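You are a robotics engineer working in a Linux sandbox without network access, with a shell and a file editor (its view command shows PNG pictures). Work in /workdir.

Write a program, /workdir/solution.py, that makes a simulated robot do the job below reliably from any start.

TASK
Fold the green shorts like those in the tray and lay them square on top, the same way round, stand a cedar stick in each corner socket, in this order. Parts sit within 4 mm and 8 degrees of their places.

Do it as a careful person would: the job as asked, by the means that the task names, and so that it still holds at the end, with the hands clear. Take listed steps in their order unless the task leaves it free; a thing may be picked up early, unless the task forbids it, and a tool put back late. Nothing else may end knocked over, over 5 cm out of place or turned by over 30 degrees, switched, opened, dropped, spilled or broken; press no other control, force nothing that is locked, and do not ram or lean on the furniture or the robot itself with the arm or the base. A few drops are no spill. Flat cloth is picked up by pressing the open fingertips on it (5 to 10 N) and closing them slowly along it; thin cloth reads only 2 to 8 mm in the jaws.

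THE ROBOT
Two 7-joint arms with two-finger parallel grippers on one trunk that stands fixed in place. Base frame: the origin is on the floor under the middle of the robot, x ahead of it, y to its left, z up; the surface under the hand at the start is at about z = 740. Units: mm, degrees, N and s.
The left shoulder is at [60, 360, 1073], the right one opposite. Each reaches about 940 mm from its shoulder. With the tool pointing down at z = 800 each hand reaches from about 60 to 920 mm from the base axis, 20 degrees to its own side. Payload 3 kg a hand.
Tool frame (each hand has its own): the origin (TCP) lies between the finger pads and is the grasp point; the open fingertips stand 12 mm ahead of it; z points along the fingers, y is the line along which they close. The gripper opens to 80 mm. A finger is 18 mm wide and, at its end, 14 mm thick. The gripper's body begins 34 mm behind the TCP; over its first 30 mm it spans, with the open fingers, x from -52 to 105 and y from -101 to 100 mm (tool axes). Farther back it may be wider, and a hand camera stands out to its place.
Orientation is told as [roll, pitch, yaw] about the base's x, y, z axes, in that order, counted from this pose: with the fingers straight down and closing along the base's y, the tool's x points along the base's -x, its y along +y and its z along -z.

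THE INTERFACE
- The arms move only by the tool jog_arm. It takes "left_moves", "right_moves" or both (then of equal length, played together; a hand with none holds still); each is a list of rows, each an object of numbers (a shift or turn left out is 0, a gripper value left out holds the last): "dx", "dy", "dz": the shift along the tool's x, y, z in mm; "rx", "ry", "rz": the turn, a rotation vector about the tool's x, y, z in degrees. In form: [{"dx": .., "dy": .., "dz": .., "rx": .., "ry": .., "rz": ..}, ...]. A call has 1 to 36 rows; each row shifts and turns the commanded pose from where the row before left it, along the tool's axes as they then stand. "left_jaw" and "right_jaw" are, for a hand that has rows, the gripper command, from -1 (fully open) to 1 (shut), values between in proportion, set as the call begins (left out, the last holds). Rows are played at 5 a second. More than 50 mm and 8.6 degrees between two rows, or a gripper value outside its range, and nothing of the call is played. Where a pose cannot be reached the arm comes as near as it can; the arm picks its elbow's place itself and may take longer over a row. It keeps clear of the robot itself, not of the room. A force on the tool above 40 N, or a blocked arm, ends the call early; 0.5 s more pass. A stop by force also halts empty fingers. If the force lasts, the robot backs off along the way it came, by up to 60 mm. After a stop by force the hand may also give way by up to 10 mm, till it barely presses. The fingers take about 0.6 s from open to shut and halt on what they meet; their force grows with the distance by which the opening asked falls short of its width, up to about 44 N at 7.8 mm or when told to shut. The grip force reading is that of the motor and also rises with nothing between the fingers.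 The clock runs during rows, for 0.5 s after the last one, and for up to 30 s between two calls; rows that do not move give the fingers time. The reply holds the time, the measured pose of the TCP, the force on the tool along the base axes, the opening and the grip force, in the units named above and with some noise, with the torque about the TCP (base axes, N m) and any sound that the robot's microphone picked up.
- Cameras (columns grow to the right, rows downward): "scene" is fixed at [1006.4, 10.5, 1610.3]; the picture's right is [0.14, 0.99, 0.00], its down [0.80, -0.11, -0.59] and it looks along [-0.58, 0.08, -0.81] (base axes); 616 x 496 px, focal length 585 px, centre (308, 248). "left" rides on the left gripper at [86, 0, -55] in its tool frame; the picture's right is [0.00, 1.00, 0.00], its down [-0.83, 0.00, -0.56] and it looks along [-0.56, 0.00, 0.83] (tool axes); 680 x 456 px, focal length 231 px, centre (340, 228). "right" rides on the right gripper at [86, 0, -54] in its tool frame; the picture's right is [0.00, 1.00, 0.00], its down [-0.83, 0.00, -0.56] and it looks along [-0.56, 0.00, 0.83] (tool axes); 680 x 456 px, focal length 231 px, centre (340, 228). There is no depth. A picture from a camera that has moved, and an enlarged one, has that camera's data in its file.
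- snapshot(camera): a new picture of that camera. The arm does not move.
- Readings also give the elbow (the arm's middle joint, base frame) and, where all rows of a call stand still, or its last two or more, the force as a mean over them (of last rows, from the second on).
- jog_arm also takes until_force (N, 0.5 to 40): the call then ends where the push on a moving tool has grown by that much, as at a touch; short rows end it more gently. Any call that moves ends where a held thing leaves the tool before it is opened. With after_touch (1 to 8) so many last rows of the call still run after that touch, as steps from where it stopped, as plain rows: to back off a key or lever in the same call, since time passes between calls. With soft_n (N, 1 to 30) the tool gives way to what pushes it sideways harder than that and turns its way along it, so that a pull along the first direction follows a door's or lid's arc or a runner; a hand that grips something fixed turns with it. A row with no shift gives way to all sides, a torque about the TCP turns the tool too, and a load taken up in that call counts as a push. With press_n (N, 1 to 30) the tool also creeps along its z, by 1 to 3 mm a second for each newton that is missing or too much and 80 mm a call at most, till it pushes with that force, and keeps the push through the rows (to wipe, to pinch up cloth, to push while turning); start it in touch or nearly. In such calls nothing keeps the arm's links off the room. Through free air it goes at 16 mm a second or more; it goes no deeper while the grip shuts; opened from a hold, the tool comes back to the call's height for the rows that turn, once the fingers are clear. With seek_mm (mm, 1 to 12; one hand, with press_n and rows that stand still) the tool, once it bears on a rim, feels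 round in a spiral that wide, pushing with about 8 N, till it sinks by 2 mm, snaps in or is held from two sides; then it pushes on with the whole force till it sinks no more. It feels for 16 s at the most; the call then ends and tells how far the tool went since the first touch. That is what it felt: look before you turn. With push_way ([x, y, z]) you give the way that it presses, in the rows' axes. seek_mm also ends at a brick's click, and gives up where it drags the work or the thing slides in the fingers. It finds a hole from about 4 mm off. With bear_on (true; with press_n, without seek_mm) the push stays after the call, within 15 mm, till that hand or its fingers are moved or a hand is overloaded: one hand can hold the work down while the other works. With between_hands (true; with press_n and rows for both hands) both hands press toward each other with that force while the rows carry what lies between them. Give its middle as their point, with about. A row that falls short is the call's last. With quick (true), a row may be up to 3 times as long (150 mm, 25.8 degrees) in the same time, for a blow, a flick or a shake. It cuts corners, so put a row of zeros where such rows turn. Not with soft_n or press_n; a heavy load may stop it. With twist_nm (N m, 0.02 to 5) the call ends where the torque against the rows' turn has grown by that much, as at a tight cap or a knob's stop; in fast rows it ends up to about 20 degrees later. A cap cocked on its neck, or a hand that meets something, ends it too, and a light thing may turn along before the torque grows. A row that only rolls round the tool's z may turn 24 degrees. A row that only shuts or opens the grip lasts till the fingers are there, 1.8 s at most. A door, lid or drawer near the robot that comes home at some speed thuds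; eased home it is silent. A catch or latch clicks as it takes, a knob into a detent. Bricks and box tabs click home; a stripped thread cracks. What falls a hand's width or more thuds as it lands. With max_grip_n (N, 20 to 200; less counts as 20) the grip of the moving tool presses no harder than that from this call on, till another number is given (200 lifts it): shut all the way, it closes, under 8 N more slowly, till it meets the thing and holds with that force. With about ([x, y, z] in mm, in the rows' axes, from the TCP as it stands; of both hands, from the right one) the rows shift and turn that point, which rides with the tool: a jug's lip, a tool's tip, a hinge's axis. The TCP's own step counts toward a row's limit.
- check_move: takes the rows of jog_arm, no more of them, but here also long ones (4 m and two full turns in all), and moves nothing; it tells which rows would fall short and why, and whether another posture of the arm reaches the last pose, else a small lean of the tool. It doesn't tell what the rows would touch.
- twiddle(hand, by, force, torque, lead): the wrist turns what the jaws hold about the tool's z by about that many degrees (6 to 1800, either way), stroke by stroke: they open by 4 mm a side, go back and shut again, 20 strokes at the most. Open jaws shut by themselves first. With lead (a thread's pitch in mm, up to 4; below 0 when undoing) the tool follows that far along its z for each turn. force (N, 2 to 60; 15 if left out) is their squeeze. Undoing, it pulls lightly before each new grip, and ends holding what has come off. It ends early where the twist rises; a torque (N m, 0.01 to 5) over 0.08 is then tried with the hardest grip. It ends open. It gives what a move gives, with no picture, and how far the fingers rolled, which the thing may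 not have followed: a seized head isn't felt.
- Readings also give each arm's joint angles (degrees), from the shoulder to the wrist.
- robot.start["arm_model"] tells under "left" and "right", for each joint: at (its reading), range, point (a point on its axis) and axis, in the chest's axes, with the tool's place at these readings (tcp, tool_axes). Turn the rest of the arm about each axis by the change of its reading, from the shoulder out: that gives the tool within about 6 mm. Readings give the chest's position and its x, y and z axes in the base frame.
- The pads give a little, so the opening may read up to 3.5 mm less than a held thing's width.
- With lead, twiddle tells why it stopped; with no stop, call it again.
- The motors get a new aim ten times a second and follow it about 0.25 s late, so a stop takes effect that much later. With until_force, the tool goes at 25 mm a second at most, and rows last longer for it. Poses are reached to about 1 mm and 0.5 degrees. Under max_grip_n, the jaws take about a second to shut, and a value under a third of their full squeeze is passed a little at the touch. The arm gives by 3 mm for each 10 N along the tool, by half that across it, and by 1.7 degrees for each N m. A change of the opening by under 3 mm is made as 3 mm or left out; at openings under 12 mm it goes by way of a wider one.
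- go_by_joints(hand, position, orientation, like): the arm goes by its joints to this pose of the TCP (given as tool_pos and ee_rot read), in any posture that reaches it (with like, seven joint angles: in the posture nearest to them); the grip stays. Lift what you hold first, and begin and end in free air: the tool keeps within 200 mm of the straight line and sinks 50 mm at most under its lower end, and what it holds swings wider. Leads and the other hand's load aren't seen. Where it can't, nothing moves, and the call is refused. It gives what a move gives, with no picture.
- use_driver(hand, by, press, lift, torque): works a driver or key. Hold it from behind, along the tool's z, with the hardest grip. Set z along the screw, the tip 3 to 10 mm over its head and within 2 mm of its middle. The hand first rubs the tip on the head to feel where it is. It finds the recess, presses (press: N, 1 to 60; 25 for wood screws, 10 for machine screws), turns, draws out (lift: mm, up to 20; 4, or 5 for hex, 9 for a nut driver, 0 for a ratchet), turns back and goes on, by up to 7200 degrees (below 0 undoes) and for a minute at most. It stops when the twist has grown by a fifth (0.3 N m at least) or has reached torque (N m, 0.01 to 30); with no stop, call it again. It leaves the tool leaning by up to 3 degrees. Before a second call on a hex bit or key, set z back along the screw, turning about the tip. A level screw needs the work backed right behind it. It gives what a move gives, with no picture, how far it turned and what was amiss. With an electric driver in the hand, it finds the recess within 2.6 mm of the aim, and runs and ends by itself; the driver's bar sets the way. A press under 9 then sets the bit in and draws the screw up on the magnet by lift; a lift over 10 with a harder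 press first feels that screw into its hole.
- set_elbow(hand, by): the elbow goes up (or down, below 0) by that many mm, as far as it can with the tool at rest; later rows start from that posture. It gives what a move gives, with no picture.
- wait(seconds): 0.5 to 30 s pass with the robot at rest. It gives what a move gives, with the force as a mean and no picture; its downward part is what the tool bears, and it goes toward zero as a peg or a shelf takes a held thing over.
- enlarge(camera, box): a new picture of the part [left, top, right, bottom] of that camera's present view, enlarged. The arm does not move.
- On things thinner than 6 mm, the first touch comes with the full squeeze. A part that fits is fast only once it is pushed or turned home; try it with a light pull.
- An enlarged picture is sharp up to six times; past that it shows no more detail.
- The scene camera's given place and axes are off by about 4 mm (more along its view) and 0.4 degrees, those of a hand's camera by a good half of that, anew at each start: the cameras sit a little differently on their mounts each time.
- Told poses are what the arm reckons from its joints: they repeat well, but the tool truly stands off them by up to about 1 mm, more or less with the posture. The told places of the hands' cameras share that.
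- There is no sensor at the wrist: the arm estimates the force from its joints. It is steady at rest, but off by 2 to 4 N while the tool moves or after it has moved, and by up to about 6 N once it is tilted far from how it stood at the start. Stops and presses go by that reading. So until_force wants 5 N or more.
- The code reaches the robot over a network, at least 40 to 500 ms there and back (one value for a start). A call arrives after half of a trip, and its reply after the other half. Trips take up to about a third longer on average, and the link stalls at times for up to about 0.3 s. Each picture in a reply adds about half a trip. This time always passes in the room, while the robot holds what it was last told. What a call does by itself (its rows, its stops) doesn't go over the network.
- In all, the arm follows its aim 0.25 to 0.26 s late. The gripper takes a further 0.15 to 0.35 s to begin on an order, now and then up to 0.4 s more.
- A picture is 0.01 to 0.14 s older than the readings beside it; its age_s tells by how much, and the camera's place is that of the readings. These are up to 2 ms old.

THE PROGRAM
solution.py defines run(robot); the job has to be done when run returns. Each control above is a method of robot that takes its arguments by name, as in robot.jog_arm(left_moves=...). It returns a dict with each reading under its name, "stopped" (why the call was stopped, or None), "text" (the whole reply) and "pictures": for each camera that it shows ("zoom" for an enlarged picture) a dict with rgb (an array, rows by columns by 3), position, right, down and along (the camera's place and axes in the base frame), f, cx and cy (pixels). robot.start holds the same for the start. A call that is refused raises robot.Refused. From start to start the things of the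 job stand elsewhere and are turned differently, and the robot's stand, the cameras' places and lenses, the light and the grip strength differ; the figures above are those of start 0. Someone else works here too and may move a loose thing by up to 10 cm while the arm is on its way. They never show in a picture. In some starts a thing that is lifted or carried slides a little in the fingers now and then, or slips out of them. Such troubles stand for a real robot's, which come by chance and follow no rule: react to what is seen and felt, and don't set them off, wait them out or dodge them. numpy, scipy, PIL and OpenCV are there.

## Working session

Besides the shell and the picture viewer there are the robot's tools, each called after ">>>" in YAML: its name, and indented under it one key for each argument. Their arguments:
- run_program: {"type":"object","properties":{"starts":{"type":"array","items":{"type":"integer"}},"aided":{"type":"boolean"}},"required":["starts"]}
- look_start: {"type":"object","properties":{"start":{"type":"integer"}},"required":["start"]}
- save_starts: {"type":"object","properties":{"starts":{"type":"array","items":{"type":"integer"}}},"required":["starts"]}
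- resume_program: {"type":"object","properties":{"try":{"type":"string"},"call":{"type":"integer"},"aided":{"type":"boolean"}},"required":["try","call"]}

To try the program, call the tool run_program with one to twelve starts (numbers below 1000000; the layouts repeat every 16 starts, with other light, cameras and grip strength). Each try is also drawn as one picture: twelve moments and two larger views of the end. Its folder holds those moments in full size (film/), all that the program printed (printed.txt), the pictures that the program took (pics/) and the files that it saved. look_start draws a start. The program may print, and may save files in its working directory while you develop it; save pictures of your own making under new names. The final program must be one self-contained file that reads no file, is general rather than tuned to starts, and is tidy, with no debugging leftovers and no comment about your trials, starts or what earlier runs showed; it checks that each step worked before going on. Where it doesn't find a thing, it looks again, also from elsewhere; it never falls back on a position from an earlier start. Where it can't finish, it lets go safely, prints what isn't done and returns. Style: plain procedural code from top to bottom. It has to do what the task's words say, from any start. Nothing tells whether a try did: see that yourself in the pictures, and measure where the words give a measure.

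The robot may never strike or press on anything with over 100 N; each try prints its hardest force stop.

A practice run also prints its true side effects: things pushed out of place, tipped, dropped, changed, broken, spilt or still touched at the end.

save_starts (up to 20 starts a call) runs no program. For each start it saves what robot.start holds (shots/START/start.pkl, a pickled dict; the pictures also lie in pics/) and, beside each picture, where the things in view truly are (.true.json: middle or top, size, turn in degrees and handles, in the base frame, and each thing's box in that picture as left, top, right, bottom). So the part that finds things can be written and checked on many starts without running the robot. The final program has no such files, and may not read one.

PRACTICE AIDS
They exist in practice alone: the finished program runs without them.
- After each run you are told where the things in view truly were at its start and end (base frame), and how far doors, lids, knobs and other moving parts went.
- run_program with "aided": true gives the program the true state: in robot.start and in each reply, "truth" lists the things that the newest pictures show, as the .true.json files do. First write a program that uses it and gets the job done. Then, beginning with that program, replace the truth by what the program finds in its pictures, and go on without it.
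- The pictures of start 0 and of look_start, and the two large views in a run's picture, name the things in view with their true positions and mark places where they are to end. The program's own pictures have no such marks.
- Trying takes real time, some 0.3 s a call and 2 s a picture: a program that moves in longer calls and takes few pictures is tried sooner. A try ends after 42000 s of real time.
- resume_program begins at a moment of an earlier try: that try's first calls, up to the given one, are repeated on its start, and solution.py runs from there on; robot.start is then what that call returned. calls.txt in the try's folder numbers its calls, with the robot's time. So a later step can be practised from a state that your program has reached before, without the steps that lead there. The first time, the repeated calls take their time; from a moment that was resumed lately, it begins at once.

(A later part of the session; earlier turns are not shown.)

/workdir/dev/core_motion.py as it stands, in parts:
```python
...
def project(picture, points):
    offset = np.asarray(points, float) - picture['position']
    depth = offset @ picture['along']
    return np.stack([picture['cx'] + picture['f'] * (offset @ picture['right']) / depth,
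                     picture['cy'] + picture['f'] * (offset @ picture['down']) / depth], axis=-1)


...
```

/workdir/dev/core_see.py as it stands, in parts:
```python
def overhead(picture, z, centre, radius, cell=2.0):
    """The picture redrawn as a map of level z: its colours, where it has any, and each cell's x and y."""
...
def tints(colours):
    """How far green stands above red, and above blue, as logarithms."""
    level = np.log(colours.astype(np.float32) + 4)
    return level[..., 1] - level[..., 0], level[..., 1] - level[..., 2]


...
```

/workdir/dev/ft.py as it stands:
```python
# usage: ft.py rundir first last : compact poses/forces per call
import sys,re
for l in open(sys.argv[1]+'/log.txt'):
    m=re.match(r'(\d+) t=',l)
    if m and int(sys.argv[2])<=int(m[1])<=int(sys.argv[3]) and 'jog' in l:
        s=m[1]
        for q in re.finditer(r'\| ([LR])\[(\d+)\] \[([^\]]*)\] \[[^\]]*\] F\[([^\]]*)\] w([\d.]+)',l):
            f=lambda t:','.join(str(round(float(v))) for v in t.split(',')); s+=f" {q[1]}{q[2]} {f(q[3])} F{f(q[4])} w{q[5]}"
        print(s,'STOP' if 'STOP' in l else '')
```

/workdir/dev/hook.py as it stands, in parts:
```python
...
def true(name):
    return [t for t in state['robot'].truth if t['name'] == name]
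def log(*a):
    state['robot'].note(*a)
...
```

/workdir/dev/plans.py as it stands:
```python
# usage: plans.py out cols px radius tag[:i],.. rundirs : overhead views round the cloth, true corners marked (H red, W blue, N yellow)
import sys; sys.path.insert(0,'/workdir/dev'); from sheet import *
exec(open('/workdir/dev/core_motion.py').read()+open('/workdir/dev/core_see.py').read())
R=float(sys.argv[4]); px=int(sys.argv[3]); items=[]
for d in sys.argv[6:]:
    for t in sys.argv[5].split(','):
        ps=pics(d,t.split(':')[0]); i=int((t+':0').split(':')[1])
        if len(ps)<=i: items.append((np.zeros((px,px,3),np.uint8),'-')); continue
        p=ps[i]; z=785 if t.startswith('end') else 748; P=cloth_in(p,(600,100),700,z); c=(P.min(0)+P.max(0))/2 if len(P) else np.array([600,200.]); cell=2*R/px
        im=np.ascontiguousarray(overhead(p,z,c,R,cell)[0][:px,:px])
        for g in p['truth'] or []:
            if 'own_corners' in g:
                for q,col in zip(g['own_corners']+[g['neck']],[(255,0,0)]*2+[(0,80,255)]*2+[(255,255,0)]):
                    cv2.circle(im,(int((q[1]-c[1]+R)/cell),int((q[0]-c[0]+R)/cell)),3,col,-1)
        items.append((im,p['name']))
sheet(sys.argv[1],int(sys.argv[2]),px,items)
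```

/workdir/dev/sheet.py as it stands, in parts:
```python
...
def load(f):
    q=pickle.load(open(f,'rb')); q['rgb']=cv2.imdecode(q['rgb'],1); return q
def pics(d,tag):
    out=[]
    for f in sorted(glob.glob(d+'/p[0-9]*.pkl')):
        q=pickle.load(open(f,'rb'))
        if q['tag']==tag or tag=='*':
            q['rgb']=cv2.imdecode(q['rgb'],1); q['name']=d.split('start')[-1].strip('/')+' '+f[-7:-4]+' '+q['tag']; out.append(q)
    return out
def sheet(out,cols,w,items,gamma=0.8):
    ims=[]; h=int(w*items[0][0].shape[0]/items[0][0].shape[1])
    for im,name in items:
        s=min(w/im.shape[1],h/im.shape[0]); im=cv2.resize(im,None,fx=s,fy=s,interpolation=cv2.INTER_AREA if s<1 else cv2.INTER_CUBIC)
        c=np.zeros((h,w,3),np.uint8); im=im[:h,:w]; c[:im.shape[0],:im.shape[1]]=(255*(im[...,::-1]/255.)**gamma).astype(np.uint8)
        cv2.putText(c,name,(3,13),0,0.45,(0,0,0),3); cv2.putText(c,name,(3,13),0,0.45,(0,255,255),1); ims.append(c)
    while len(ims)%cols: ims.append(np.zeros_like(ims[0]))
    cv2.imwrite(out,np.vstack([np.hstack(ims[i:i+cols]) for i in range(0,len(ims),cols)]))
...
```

```bash
cd /workdir; python dev/plans.py tmp/a.png 6 280 380 'lay1:0,lay2:0,flatH:0,flatH:1,flatW:0,heap:1' runs/014_start{9,10,11,15,4,0}; python dev/plans.py tmp/b.png 6 280 380 'lay1:0,lay2:0,flatH:0,flatH:1,flatW:0,heap:1' runs/014_start{2,3,6,12,8,7}
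```

```text
(no output)
```

View /workdir/tmp/a.png

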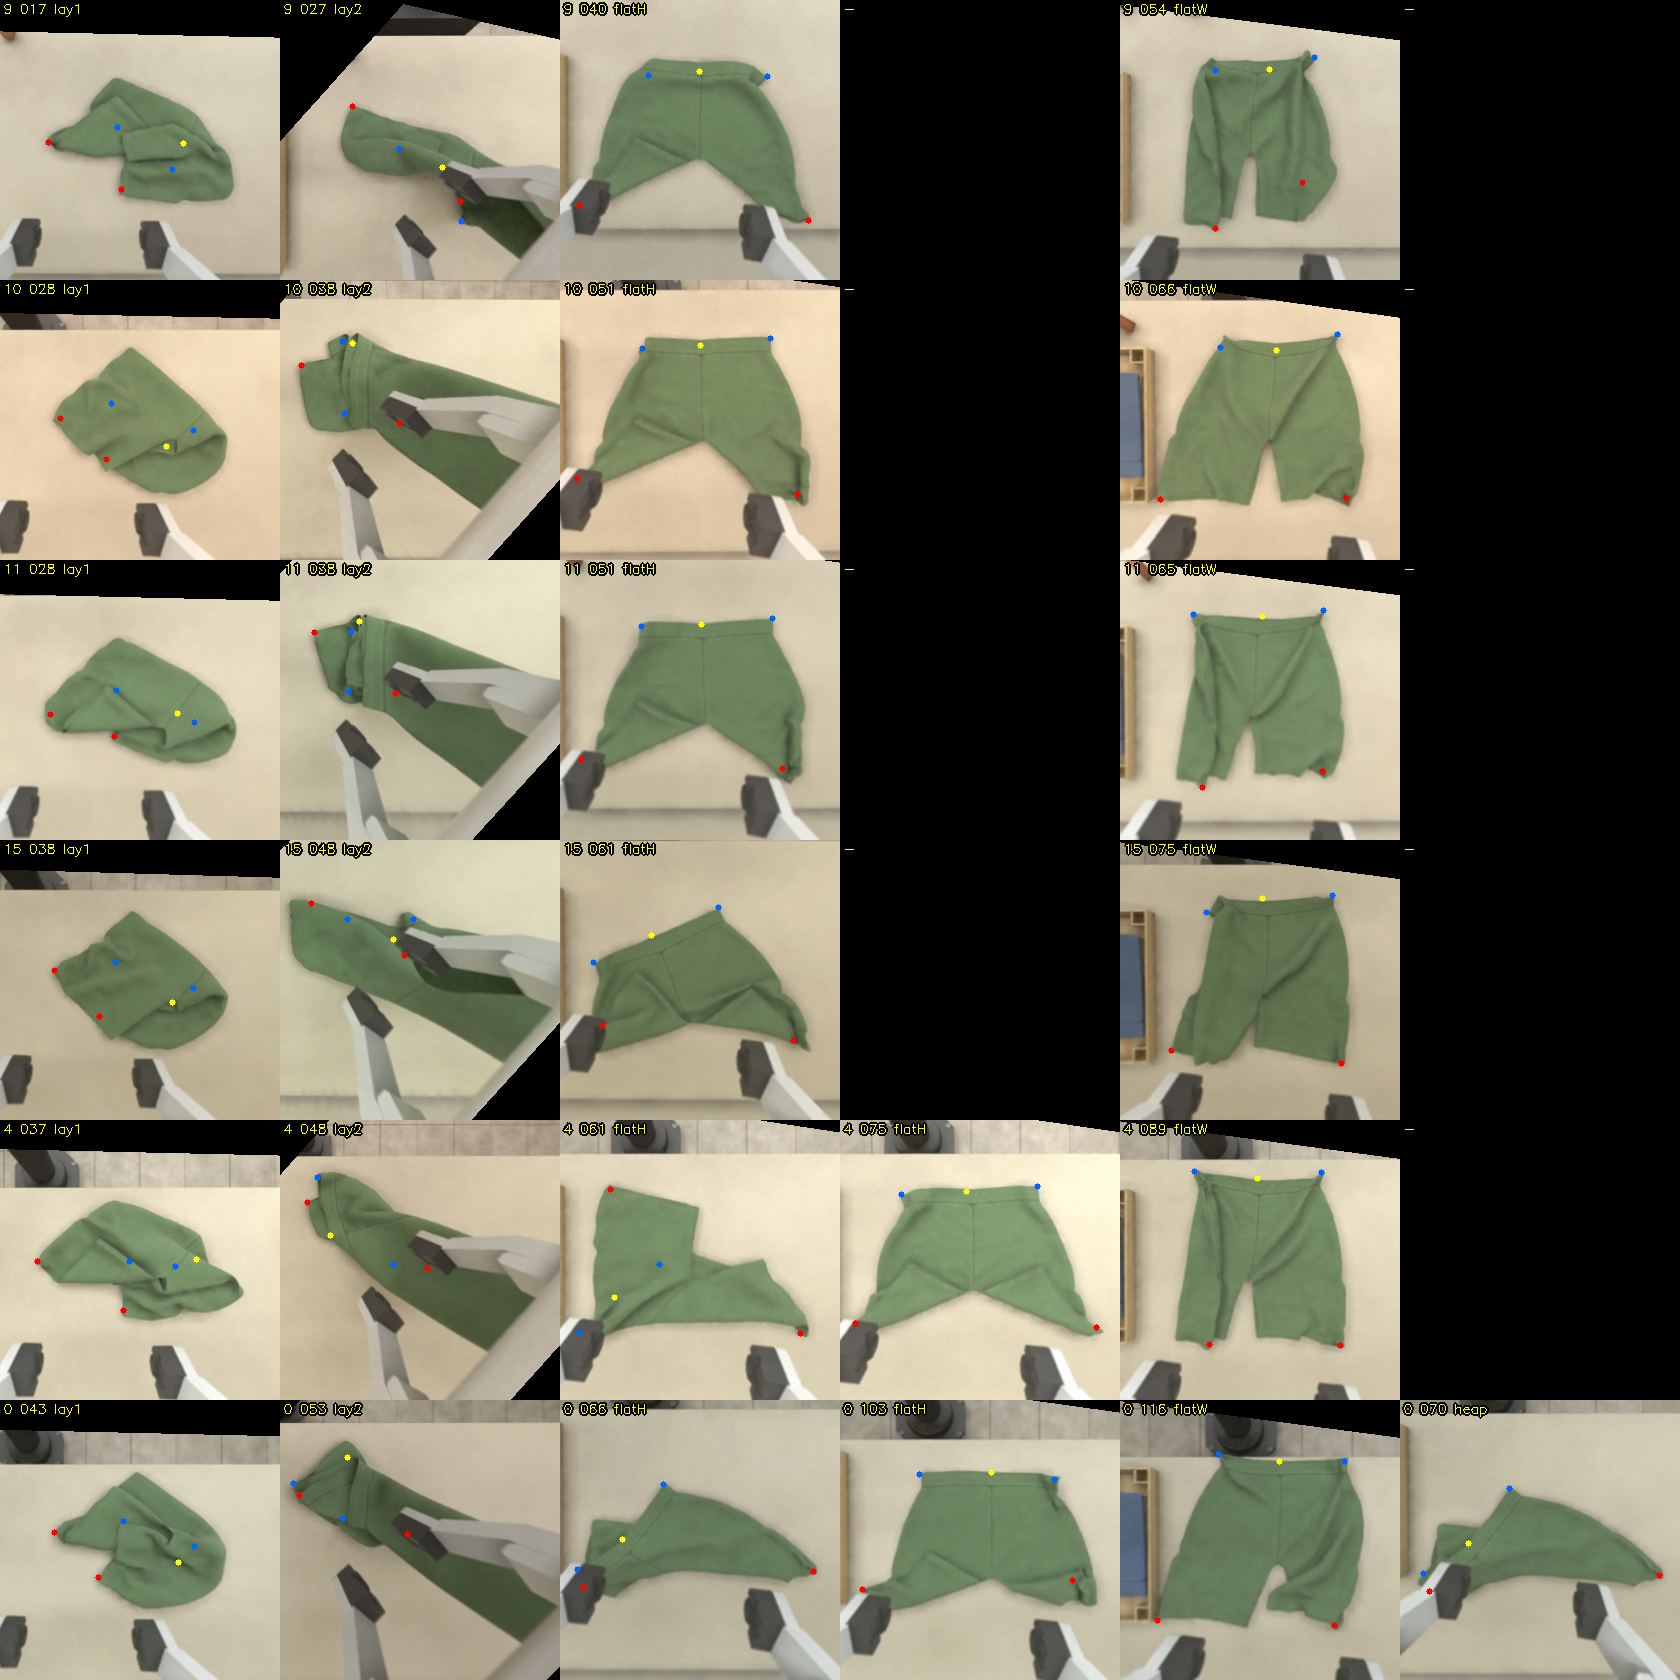

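View /workdir/tmp/b.png

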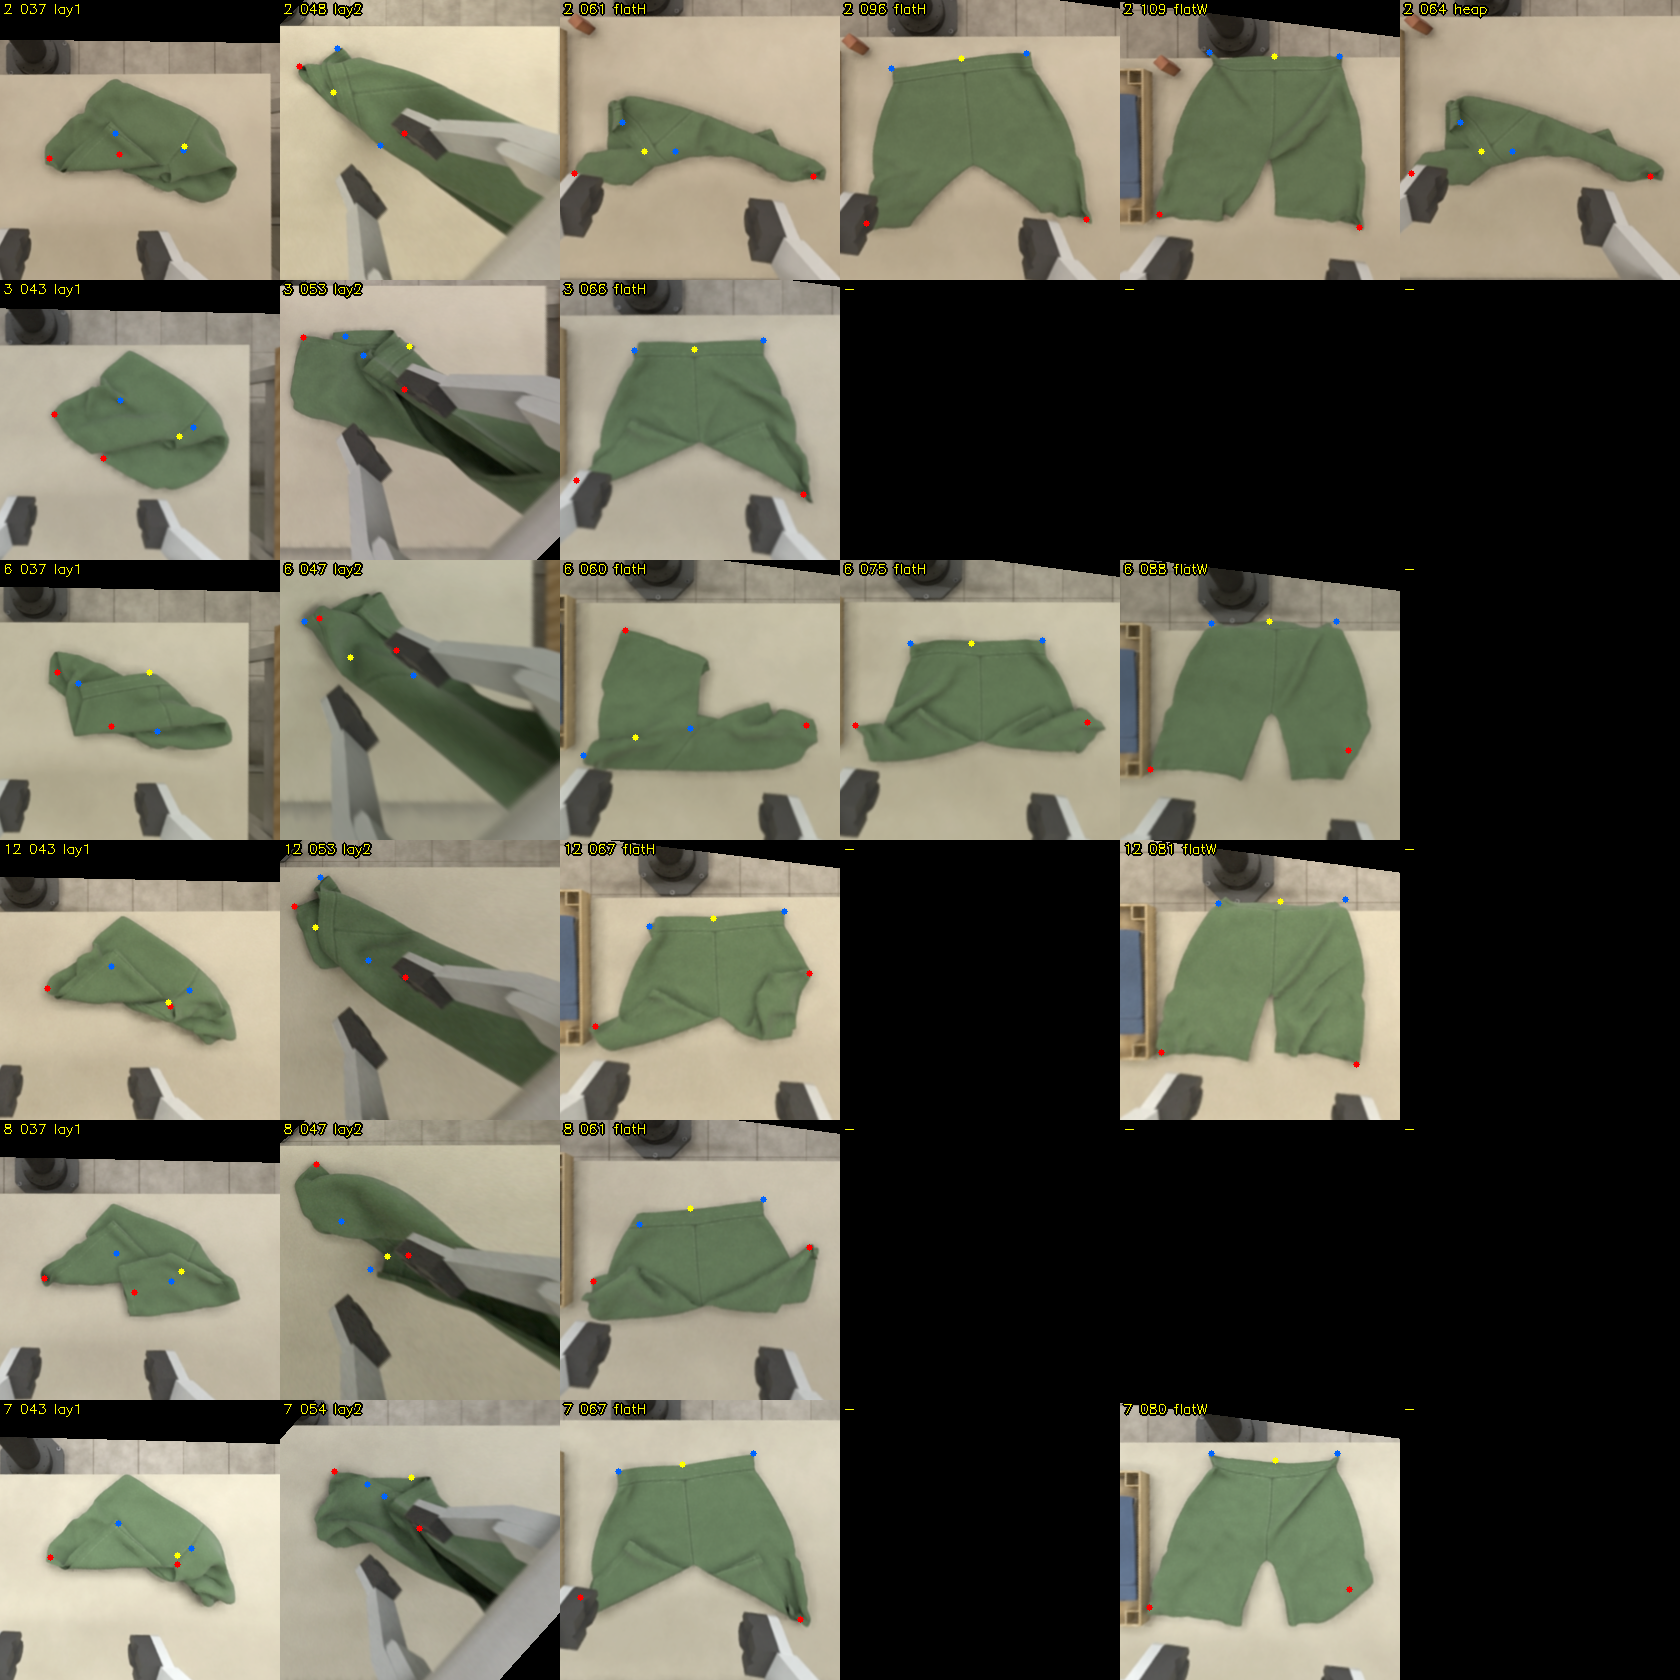

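```bash
cd /workdir; for k in 6:106 12:99 2:126 4:107 0:134 15:96 7:100; do s=${k%:*}; n=${k#*:}; grep "^$n t=" runs/014_start$s/log.txt | cut -c1-420; grep 'L\[' runs/014_start$s/log.txt | awk -v n=$n '$1<n' | tail -1 | grep -o 'L\[[^|]*' | cut -c1-200; done; echo; python dev/ft.py runs/014_start10 67 76; python dev/ft.py runs/014_start3 67 77; python dev/ft.py runs/014_start8 62 69; grep -h STOP runs/014_start*/log.txt | grep -v "until\|push" | cut -c1-330 | head -20
```

```text
106 t=261.1 jog_arm {} | R[4] [679.4, 203.2, 781.6] [-12.5, 20.5, -170.4] F[0.3, -0.1, 0.4] w42.8 q[16, 79, 46, 57, -64, 39, -124] !! right hand out of reach, approached as far as the arm can: row 3 (row 3: the arm would meet the other arm; short by 10.0 mm and 0.0 degrees)
L[6] [519.5, 181.5, 768.1] [-18.1, 38.9, 81.8] F[-0.4, -0.8, 0.4] w2.0 q[15, 27, 0, 135, 105, 34, 4]
99 t=233.7 jog_arm {} | R[4] [670.9, 225.5, 809.1] [-14.6, 22.0, -171.0] F[0.5, -0.5, 3.8] w42.6 q[29, 68, 22, 60, -33, 29, -132] !! right hand out of reach, approached as far as the arm can: row 2 (row 2: the arm would meet the other arm; short by 6.0 mm and 0.0 degrees)
L[7] [518.0, 176.4, 769.3] [-18.3, 38.8, 81.4] F[-0.2, 0.9, -2.1] w3.3 q[-48, 56, 53, 145, 1, -12, 72]
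126 t=308.1 jog_arm {'right_jaw': -0.05} | R[8] [676.8, 185.6, 864.4] [-11.9, 18.4, -170.3] F[-1.3, -1.4, 0.3] w42.9 q[19, 61, 33, 68, -41, 38, -131] !! right hand out of reach, approached as far as the arm can: row 7 (row 7: the arm would meet the other arm; short by 26.0 mm and 3.0 degrees)
L[7] [518.2, 181.6, 769.5] [-18.2, 38.9, 81.7] F[2.1, -0.4, 5.3] w3.5 q[-29, 38, 45, 133, 98, 11, -3]
107 t=275.1 jog_arm {} | R[4] [677.8, 171.3, 765.8] [-6.8, 12.4, -168.9] F[-1.2, 1.1, -0.7] w42.8 q[11, 85, 60, 54, -74, 55, -128] !! right hand out of reach, approached as far as the arm can: row 4 (row 4: the arm would meet the other arm; short by 8.0 mm and 0.0 degrees)
L[7] [517.9, 138.5, 767.9] [-18.2, 38.8, 81.3] F[-0.6, -2.4, 2.2] w2.3 q[17, 28, 4, 132, 108, 30, 4]
134 t=317.6 jog_arm {} | R[4] [687.1, 194.6, 782.2] [-12.6, 20.7, -170.4] F[0.8, 0.0, 1.5] w42.7 q[16, 79, 45, 57, -63, 39, -125] !! right hand out of reach, approached as far as the arm can: row 3 (row 3: the arm would meet the other arm; short by 10.0 mm and 0.0 degrees)
L[6] [517.8, 175.3, 769.1] [-17.6, 38.8, 82.2] F[1.0, -0.3, 0.7] w3.6 q[-11, 31, 28, 133, 101, 21, 1]
96 t=249.8 jog_arm {} | R[4] [661.3, 200.5, 761.2] [-8.4, 13.7, -168.8] F[1.4, -2.4, 6.9] w42.9 q[25, 75, 31, 55, -41, 42, -133]
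L[0] [478.5, 403.9, 959.7] [0.2, -0.1, 59.7] F[0.9, 0.5, -1.3] w39.7 q[-15, -12, 10, 150, 2, 41, 51]
100 t=238.7 jog_arm {} | R[4] [675.9, 224.7, 764.0] [-14.3, 22.3, -171.0] F[-0.2, -1.6, 11.8] w42.8 q[32, 75, 19, 53, -31, 28, -134]
L[11] [476.9, 404.3, 958.3] [-0.3, -0.2, 60.2] F[-0.6, 0.2, -0.3] w39.8 q[-20, -12, 14, 150, 4, 41, 50]

67 L15 676,478,847 F-1,0,1 w39.8 R15 646,20,848 F1,-1,1 w40.0 
68 L4 676,478,758 F0,0,0 w39.8 R4 646,20,757 F1,-1,2 w39.8 
69 L4 676,478,755 F-2,0,7 w39.8 R4 647,20,754 F0,-2,5 w39.8 
70 L5 676,479,755 F-3,0,7 w3.2 R5 647,20,755 F1,1,7 w2.4 
73 L3 676,478,782 F-2,0,0 w2.8 R3 647,20,781 F0,1,0 w2.2 
74 L17 717,152,1130 F-1,1,-1 w2.8 R17 718,-302,1130 F0,0,-1 w2.2 
75 L12 716,210,1131 F0,-1,2 w0.0 R12 718,-361,1131 F1,2,-2 w2.2 STOP
67 L13 495,464,847 F1,1,-1 w53.9 R13 506,157,847 F-1,2,-1 w53.9 
69 L4 496,465,758 F1,0,-2 w53.9 R4 504,158,758 F2,-1,2 w53.9 
70 L4 497,465,754 F-2,1,6 w53.6 R4 504,159,757 F0,-2,6 w53.9 
71 L5 498,464,754 F0,-4,8 w7.5 R5 504,160,759 F0,3,7 w4.9 
74 L3 496,463,780 F0,-4,0 w7.0 R3 504,159,785 F1,1,0 w4.9 
75 L15 751,362,1270 F0,0,-2 w6.7 R15 749,66,1270 F0,-1,0 w4.6 
76 L8 751,387,1270 F0,-2,1 w0.0 R8 750,41,1270 F1,-3,-2 w4.6 STOP
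62 L12 589,440,847 F0,1,1 w54.1 R12 625,130,849 F0,0,3 w54.4 
63 L4 590,441,758 F0,1,0 w54.1 R4 625,131,758 F1,2,5 w53.7 
64 L4 591,441,755 F-2,2,7 w54.1 R4 626,131,758 F-1,2,7 w53.7 
65 L5 591,441,756 F0,-1,7 w6.5 R5 626,131,759 F1,0,7 w0.0 
68 L3 590,441,783 F1,0,1 w6.1 R3 625,130,787 F-1,-1,2 w0.0 
107 t=256.0 jog_arm {'press_n': 7, 'max_grip_n': 100, 'left_jaw': 1.0, 'right_jaw': 1.0} | L[5] [523.6, 495.6, 752.1] [0.0, -0.1, -44.9] F[-0.4, -0.9, 0.4] w1.9 q[5, 30, -16, 136, 30, 16, -83] | R[5] [514.6, 161.6, 755.7] [-0.3, -0.5, 45.0] F[0.7, -0.6, 4.9] w16.3 q[42, 51, 8, 90, -10, 38, 10] STOP stopped in row 1 (left hand): 
109 t=254.0 jog_arm {'press_n': 7, 'max_grip_n': 100, 'left_jaw': 1.0} | L[5] [526.2, 186.4, 756.8] [-0.8, 20.4, 87.9] F[3.1, -1.6, 2.2] w3.4 q[-7, 31, 25, 136, 34, 11, 68] STOP stopped in row 1 (left hand): the force on the tool passed its limit at 52 N (th
21 t=51.0 jog_arm {'press_n': 7, 'max_grip_n': 100, 'left_jaw': 1.0} | L[5] [558.1, 247.0, 752.8] [-0.1, 0.0, -87.9] F[2.7, -1.0, -1.2] w37.4 q[9, 30, 3, 132, -5, 17, -71] STOP stopped in row 1 (left hand): the force on the tool passed its limit at 40 N (th
```

```bash
cd /workdir
python - <<'E'
import sys; sys.path.insert(0,'/workdir/dev'); from sheet import *
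items=[]
for k in (9,12,3):
    s=pickle.load(open(f'/workdir/shots/{k}/start.pkl','rb'))
    for c in ('scene','right','left'): items.append((s['pictures'][c]['rgb'],f'{k} {c}'))
for k in (6,7): items.append((pics(f'/workdir/runs/014_start{k}','end')[0]['rgb'],'end'))
items.append((pics(f'/workdir/runs/014_start9','heap')[0]['rgb'],'heap'))
sheet('/workdir/tmp/a.png',3,560,items,1.0)
print(s.keys()); print(s['text'][:200])
import json; print(json.load(open('/workdir/shots/3/pics/000_right.true.json')))
E
```

```text
dict_keys(['stopped', 'text', 'clock', 'left_tool_pos', 'left_ee_rot', 'left_contact_force', 'left_torque', 'left_grip_width', 'left_finger_force', 'left_joint angles', 'left_elbow', 'right_tool_pos', 'right_ee_rot', 'right_contact_force', 'right_torque', 'right_grip_width', 'right_finger_force', 'right_joint angles', 'right_elbow', 'chest position', 'chest axes', 'pictures', 'arm_model'])
clock: 0.0
left_tool_pos: [614.7, 43.0, 1041.4]
left_ee_rot: [0.0, 0.0, 0.0]
left_contact_force: [0.0, 0.0, 0.0]
left_torque: [0.0, 0.0, 0.0]
left_grip_width: 80.0
left_finger_force: 0.1
left_joint an
{'time_s': 0.0, 'things': [{'name': 'green shorts', 'centre': [689.0, 146.0, 765.0], 'corners': [[848.0, 49.0, 751.0], [691.0, 318.0, 745.0], [506.0, 151.0, 742.0], [794.0, -3.0, 754.0]], 'top_z': 818.0, 'own_corners': [[697.0, 65.0, 741.0], [740.0, 199.0, 741.0], [705.0, 181.0, 773.0], [706.0, 140.0, 750.0]], 'lies_open': 0.25, 'neck': [753.0, 236.0, 751.0], 'box': [535, 166, 680, 306]}, {'name': 'cedar stick', 'centre': [588.0, 4.0, 771.0], 'size': [28.0, 28.0, 62.0], 'yaw': 108.0, 'tilt': 0, 'foot_top_z': [740.0, 802.0], 'box': [588, 178, 659, 218]}, {'name': 'cedar stick', 'centre': [444.0, -179.0, 771.0], 'size': [28.0, 28.0, 62.0], 'yaw': -70.0, 'tilt': 0, 'foot_top_z':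 [740.0, 802.0], 'box': [510, 56, 582, 98]}, {'name': 'cedar stick', 'centre': [477.0, -462.0, 771.0], 'size': [28.0, 28.0, 62.0], 'yaw': 144.0, 'tilt': 0, 'foot_top_z': [740.0, 802.0], 'box': [262, 91, 303, 134]}, {'name': 'cedar stick', 'centre': [498.0, -401.0, 771.0], 'size': [28.0, 28.0, 62.0], 'yaw': -67.0, 'tilt': 0, 'foot_top_z': [740.0, 802.0], 'box': [320, 111, 352, 152]}, {'name': 'folded blue shorts', 'centre': [736.0, -298.0, 770.0], 'size': [317.0, 278.0, 16.0], 'yaw': -89.0, 'tilt': 0, 'foot_top_z': [762.0, 778.0], 'box': [313, 203, 513, 318]}, {'name': 'folded beige shorts', 'centre': [720.0, -309.0, 754.0], 'size': [317.0, 278.0, 16.0], 'yaw': -91.0, 'tilt': 0, 'foot_top_z': [743.0, 764.0], 'box': [311, 196, 506, 310]}, {'name': 'storage tray', 'centre': [735.0, -300.0, 758.0], 'size': [350.0, 400.0, 36.0], 'yaw': -90.0, 'tilt': 0, 'foot_top_z': [740.0, 776.0], 'box': [280, 154, 551, 337]}]}
```

View /workdir/tmp/a.png

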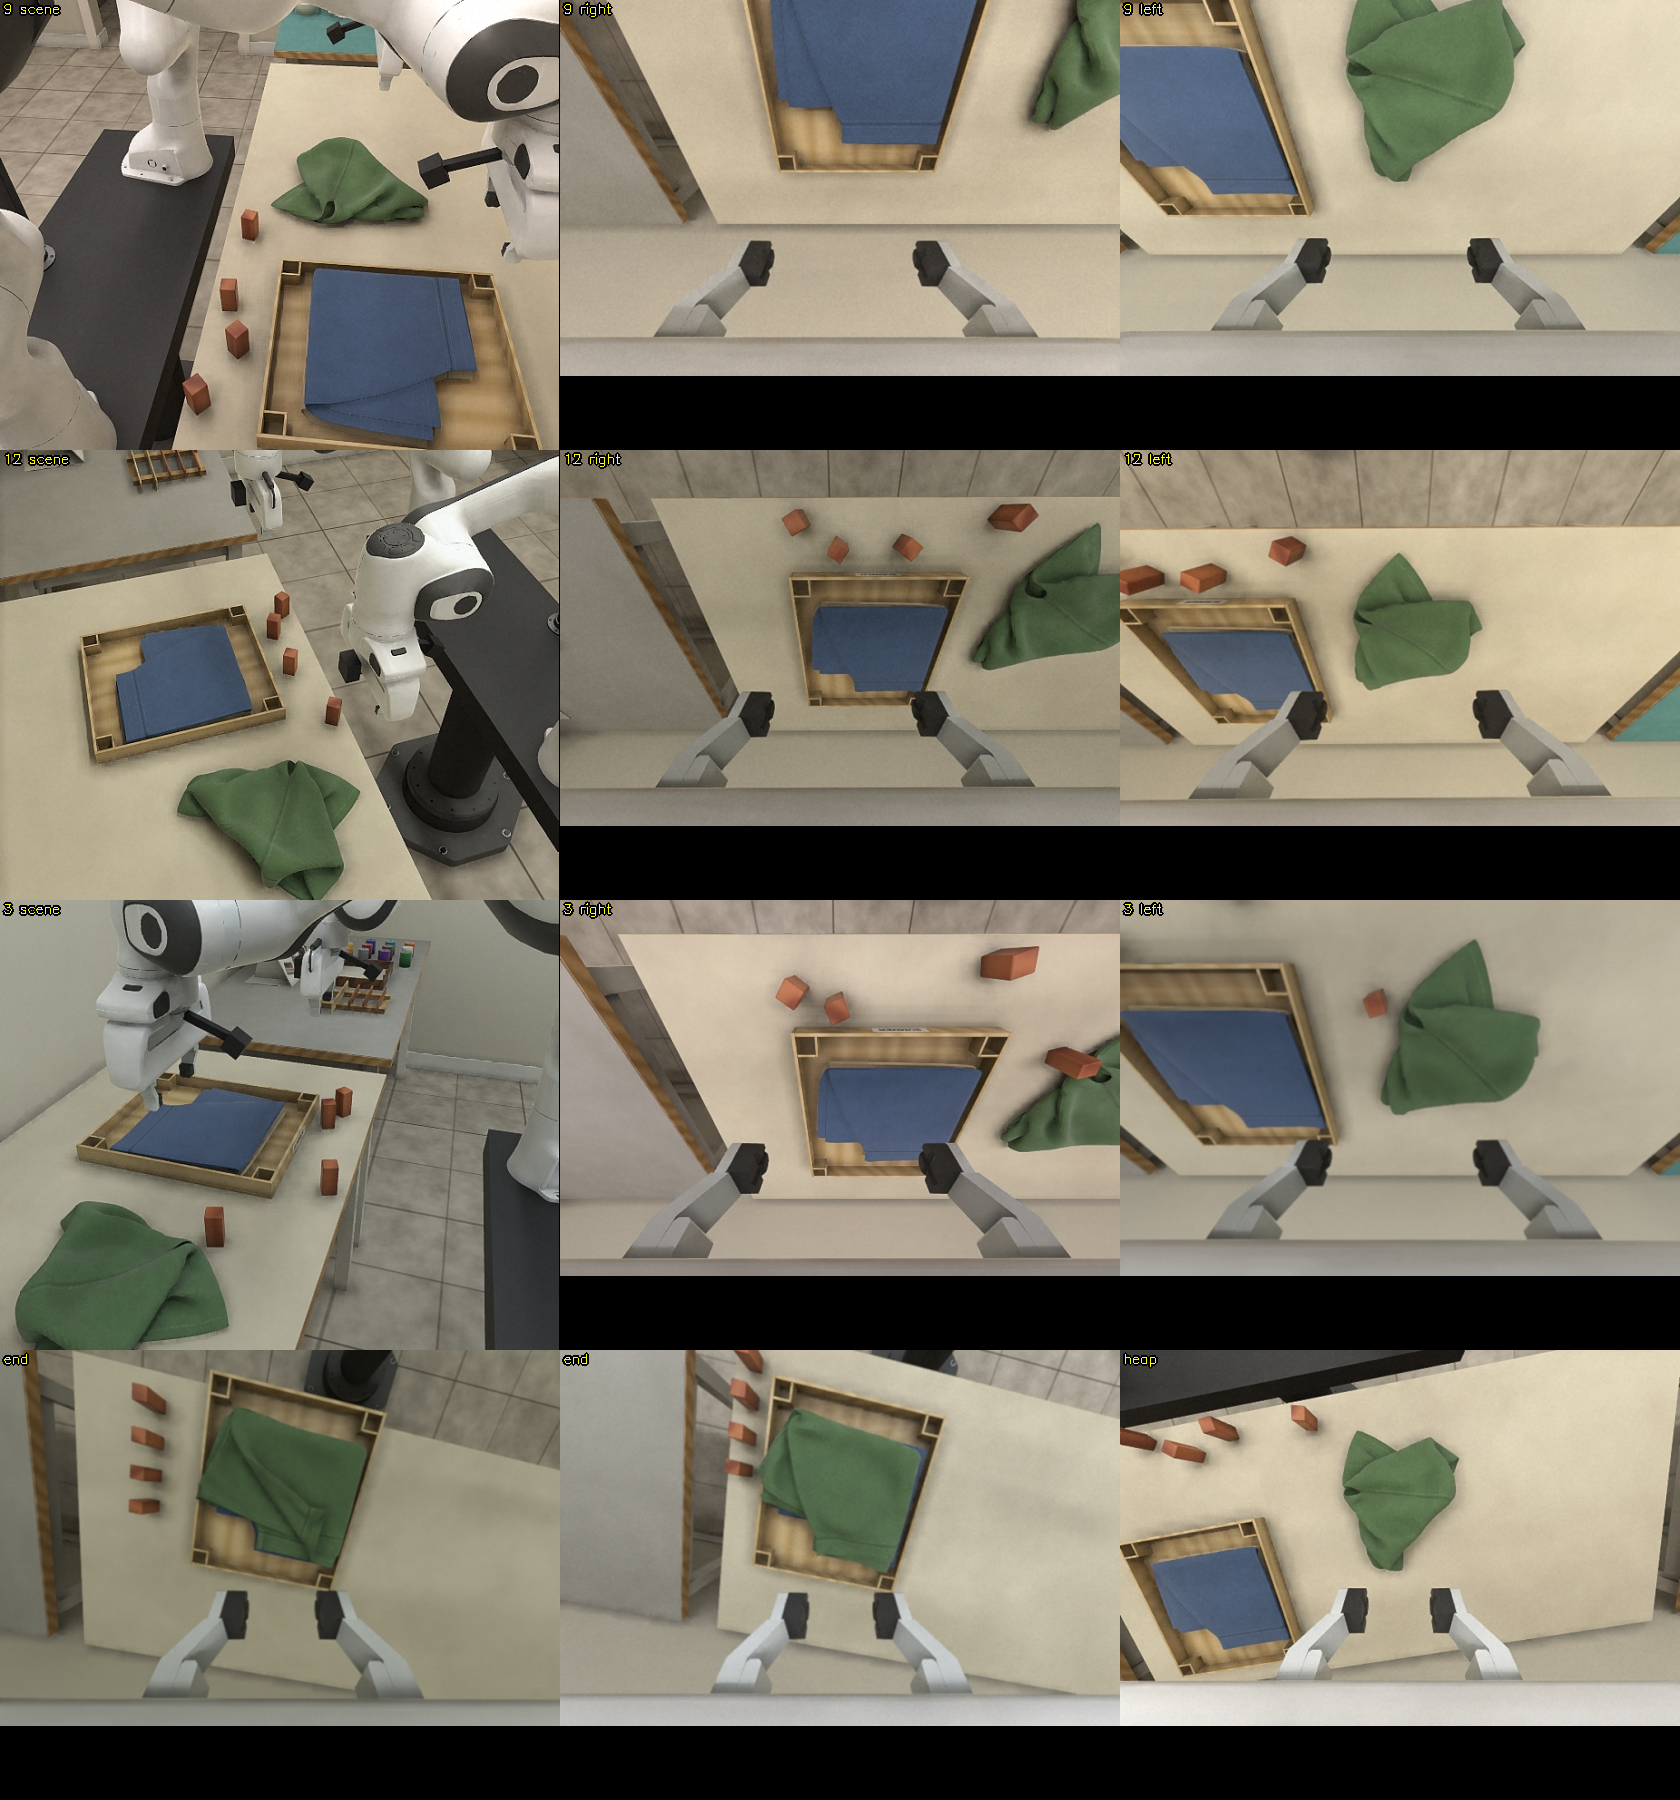

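```bash
cd /workdir; cat > tmp/data.py <<'E'
import sys,glob,json,os; sys.path.insert(0,'/workdir/dev'); from sheet import *
exec(open('/workdir/dev/core_motion.py').read()+open('/workdir/dev/core_see.py').read())
def starts(cams=('right','left','scene')):
    for d in sorted(glob.glob('/workdir/shots/*'),key=lambda d:int(d.split('/')[-1])):
        if not os.path.exists(d+'/start.pkl'): continue
        s=pickle.load(open(d+'/start.pkl','rb'))
        for c in cams:
            p=dict(s['pictures'][c]); p['truth']=json.load(open(f'{d}/pics/000_{c}.true.json'))['things']; p['name']=d.split('/')[-1]+c; yield p
def T(p,n): return [t for t in p['truth'] or [] if t['name']==n]
E
cat > tmp/c1.py <<'E'
exec(open('/workdir/tmp/data.py').read())
S=[];R=[];B=[];TB=[]
for p in starts():
    im=cv2.GaussianBlur(p['rgb'],(0,0),1.0); h,w=im.shape[:2]
    def col(P):
        u=project(p,P); 
        if ((np.array(P)-p['position'])@p['along'])<1 or not(3<u[0]<w-3 and 3<u[1]<h-3): return None
        c=im[int(u[1]),int(u[0])]; a,b=tints(c); return [-a,b,c.mean()]
    for t in T(p,'cedar stick'):
        for z in (755,801): 
            c=col([*t['centre'][:2],z]); c and S.append(c)
    for t in T(p,'storage tray'):
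        for d in ([-165,0,744],[165,-60,744],[-197,60,776],[197,-60,776],[0,-172,776],[120,-120,744],[199,0,760]):
            c=col([t['centre'][0]+d[0],t['centre'][1]+d[1],d[2]]); c and R.append(c)
        c=col([*t['centre'][:2],778]); c and B.append(c)
        for d in ([260,0],[-280,420],[0,700],[0,-300]):
            c=col([t['centre'][0]+d[0],t['centre'][1]+d[1],740]); c and TB.append(c)
for n,a in (('stick',S),('tray',R),('blue',B),('table',TB)): print(n,len(a),np.percentile(a,[0,3,10,50,90,97,100],axis=0).T.round(2).tolist())
p=pics('/workdir/runs/014_start6','end')[1]; c=np.array(T(p,'storage tray')[0]['centre'][:2]); print(c)
ims=[]
for sx,sy in ((-1,1),(1,1),(1,-1)):
    im=np.ascontiguousarray(overhead(p,776,c+[179*sx,154*sy],40,0.2)[0][:400,:400])
    for k in range(0,400,50): im[k,:8]=255; im[:8,k]=255
    ims.append((im,f'{sx}{sy}'))
sheet('/workdir/tmp/a.png',3,400,ims,1.0)
E
python tmp/c1.py
```

```text
stick 414 [[0.03, 0.28, 0.41, 0.49, 0.57, 0.6, 0.67], [0.1, 0.18, 0.24, 0.38, 0.49, 0.52, 0.57], [41.0, 47.33, 55.77, 87.67, 125.33, 138.28, 166.33]]
tray 517 [[-0.15, -0.0, 0.07, 0.16, 0.22, 0.24, 0.29], [-0.2, 0.05, 0.18, 0.34, 0.41, 0.45, 0.5], [28.33, 84.95, 100.2, 134.33, 162.4, 171.68, 202.67]]
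blue 81 [[-0.23, -0.22, -0.21, -0.16, -0.1, -0.04, 0.0], [-0.32, -0.28, -0.26, -0.2, -0.14, -0.03, 0.06], [30.33, 55.13, 71.33, 86.0, 95.67, 105.07, 111.33]]
table 210 [[-0.25, -0.16, 0.02, 0.07, 0.12, 0.14, 0.18], [0.02, 0.06, 0.12, 0.17, 0.23, 0.34, 0.45], [30.67, 77.39, 128.3, 168.33, 192.1, 202.91, 232.33]]
[ 650. -237.]
```

View /workdir/tmp/a.png

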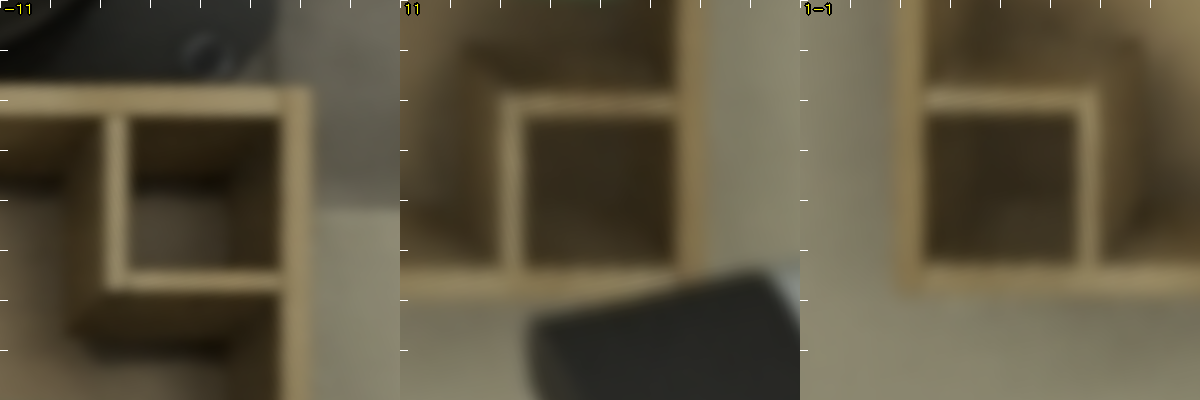

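```bash
cd /workdir; python - <<'E'
import glob,re
for d in sorted(glob.glob('runs/01[0-4]_*')):
    L=open(d+'/log.txt').read().split('\n')
    for i,l in enumerate(L):
        if 'left the tool' in l or 'thud' in l or 'slid' in l:
            m=re.match(r'(\d+) t=([\d.]+)',l); ws=re.findall(r'([LR])\[(\d+)\] \[([^\]]*)\].*? w([\d.]+)',l)
            prev=re.findall(r' w([\d.]+)',L[i-1])
            print(d[5:],m[1],m[2],ws,'prev',prev,l[l.find('!!'):][:70])
E
python dev/ft.py runs/014_start8 1 22; python dev/ft.py runs/014_start2 1 22
```

```text
010_start10 41 89.8 [('L', '18', '368.3, 547.5, 923.2', '0.4'), ('R', '18', '412.9, 49.1, 923.7', '4.6')] prev [] !! stopped in row 6 (left hand): the held thing left the tool; the com
010_start11 8 20.1 [('R', '18', '448.6, -43.5, 862.3', '0.0')] prev ['28.0'] !! stopped in row 6 (right hand): the held thing left the tool; the co
010_start12 41 87.2 [('L', '32', '684.3, 310.5, 817.1', '0.0')] prev [] !! stopped in row 4 (left hand): the held thing left the tool; the com
010_start7 54 118.7 [('L', '20', '649.6, 605.2, 1122.6', '2.7'), ('R', '20', '649.5, 34.0, 1122.8', '0.0')] prev [] !! stopped in row 6 (right hand): the held thing left the tool; the co
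012_start0 64 150.3 [('L', '21', '809.4, 394.1, 1134.9', '4.1'), ('R', '21', '813.2, 26.1, 1136.4', '0.0')] prev [] !! stopped in row 5 (right hand): the held thing left the tool; the co
012_start12 9 17.7 [('R', '12', '564.7, -244.8, 863.0', '0.0')] prev ['27.9'] !! stopped in row 5 (right hand): the held thing left the tool; the co
012_start12 31 72.0 [('L', '11', '466.9, -119.6, 770.5', '6.0'), ('R', '11', '468.2, -340.1, 773.2', '6.0')] prev ['6.0', '6.0'] !! heard: thud
012_start2 41 103.6 [('L', '27', '605.5, 293.8, 1406.3', '0.0')] prev ['6.7'] !! stopped in row 19 (left hand): the held thing left the tool; the co
012_start31 47 129.0 [('L', '20', '546.1, 489.4, 1077.5', '0.0'), ('R', '20', '549.4, 146.7, 1078.2', '4.8')] prev ['6.3', '6.3'] !! stopped in row 8 (left hand): the held thing left the tool; the com
012_start4 50 123.9 [('L', '21', '456.7, 521.6, 1272.5', '5.4'), ('R', '21', '455.4, -17.6, 1272.3', '0.0')] prev ['7.6'] !! stopped in row 16 (right hand): the held thing left the tool; the c
013_start15 37 97.4 [('L', '29', '559.1, 264.0, 1412.0', '0.0')] prev ['4.5'] !! stopped in row 21 (left hand): the held thing left the tool; the co
013_start6 77 186.9 [('L', '25', '555.3, 620.7, 1269.2', '0.0'), ('R', '25', '555.9, -70.2, 1269.9', '3.1')] prev [] !! stopped in row 23 (left hand): the held thing left the tool; the co
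013_start8 42 105.0 [('L', '36', '696.9, 306.9, 1332.4', '0.0')] prev ['5.1'] !! stopped in row 26 (left hand): the held thing left the tool; the co
014_start10 75 185.7 [('L', '12', '716.5, 210.0, 1131.0', '0.0'), ('R', '12', '718.1, -361.1, 1130.7', '2.2')] prev ['2.8', '2.2'] !! stopped in row 12 (left hand): the held thing left the tool; the co
014_start3 76 183.4 [('L', '8', '751.0, 387.2, 1269.6', '0.0'), ('R', '8', '749.6, 41.4, 1270.5', '4.6')] prev ['6.7', '4.6'] !! stopped in row 6 (left hand): the held thing left the tool; the com
014_start8 24 58.0 [('L', '9', '452.3, -120.4, 775.2', '5.8'), ('R', '9', '452.4, -310.2, 773.4', '5.8')] prev ['5.8', '5.8'] !! heard: thud, thud
1 L9 470,540,1020 F2,1,0 w79.9 
2 R7 544,-208,787 F1,2,2 w55.1 
3 R1 545,-208,787 F1,2,2 w27.9 
4 R14 735,-457,788 F0,0,1 w27.9 
5 R1 736,-457,788 F0,1,1 w47.9 
6 R3 736,-457,857 F-1,0,2 w47.9 
7 R11 539,-132,789 F0,0,0 w55.1 
8 R1 539,-133,788 F-1,0,0 w27.9 
9 R15 664,-458,788 F1,0,3 w27.9 
10 R1 664,-458,786 F0,0,2 w47.9 
11 R3 664,-458,858 F0,-1,1 w47.9 
12 R11 514,-77,787 F2,0,3 w55.1 
13 R1 514,-77,787 F2,0,3 w0.0 
14 R17 595,-457,787 F2,0,3 w0.0 
15 R1 595,-458,787 F1,0,3 w47.9 
16 R3 595,-458,856 F1,1,0 w47.9 
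17 R15 578,101,786 F-1,-1,0 w55.1 
18 R1 579,100,786 F0,-2,0 w27.9 
19 R17 526,-458,788 F1,0,1 w27.9 
20 R1 526,-458,788 F1,0,1 w47.9 
21 R3 527,-458,858 F0,2,-1 w47.9 
22 L17 587,-85,775 F1,1,2 w35.7 R17 586,-275,773 F1,0,2 w36.0 
1 L10 470,540,1019 F-1,-2,0 w80.0 
2 R9 478,-338,788 F-2,0,1 w55.0 
3 R1 478,-338,787 F0,0,0 w28.2 
4 R12 686,-472,787 F-2,-1,0 w28.2 
5 R1 686,-472,788 F-2,-1,0 w48.0 
6 R3 685,-472,858 F0,0,-2 w48.0 
7 R9 456,-260,788 F-2,-1,1 w55.0 
8 R1 457,-261,788 F-2,0,1 w28.2 
9 R12 615,-473,788 F-2,-2,0 w28.2 
10 R1 615,-472,788 F-2,-1,0 w48.0 
11 R3 615,-473,858 F-2,0,-1 w48.0 
12 R13 547,2,788 F-2,1,0 w55.0 
13 R1 547,1,788 F-2,1,0 w28.2 
14 R18 543,-473,788 F-4,0,4 w28.2 
15 R1 544,-473,788 F0,-1,-1 w48.0 
16 R3 543,-472,856 F0,0,-1 w48.0 
17 R13 493,10,788 F0,1,0 w55.0 
18 R1 493,10,789 F0,1,0 w0.0 
19 R18 474,-472,787 F-1,0,1 w0.0 
20 R1 474,-472,787 F-1,0,1 w48.3 
21 R3 474,-472,857 F0,1,-2 w48.3 
22 L18 537,-136,775 F0,3,1 w35.8 R18 537,-325,773 F-1,0,0 w36.2 
```

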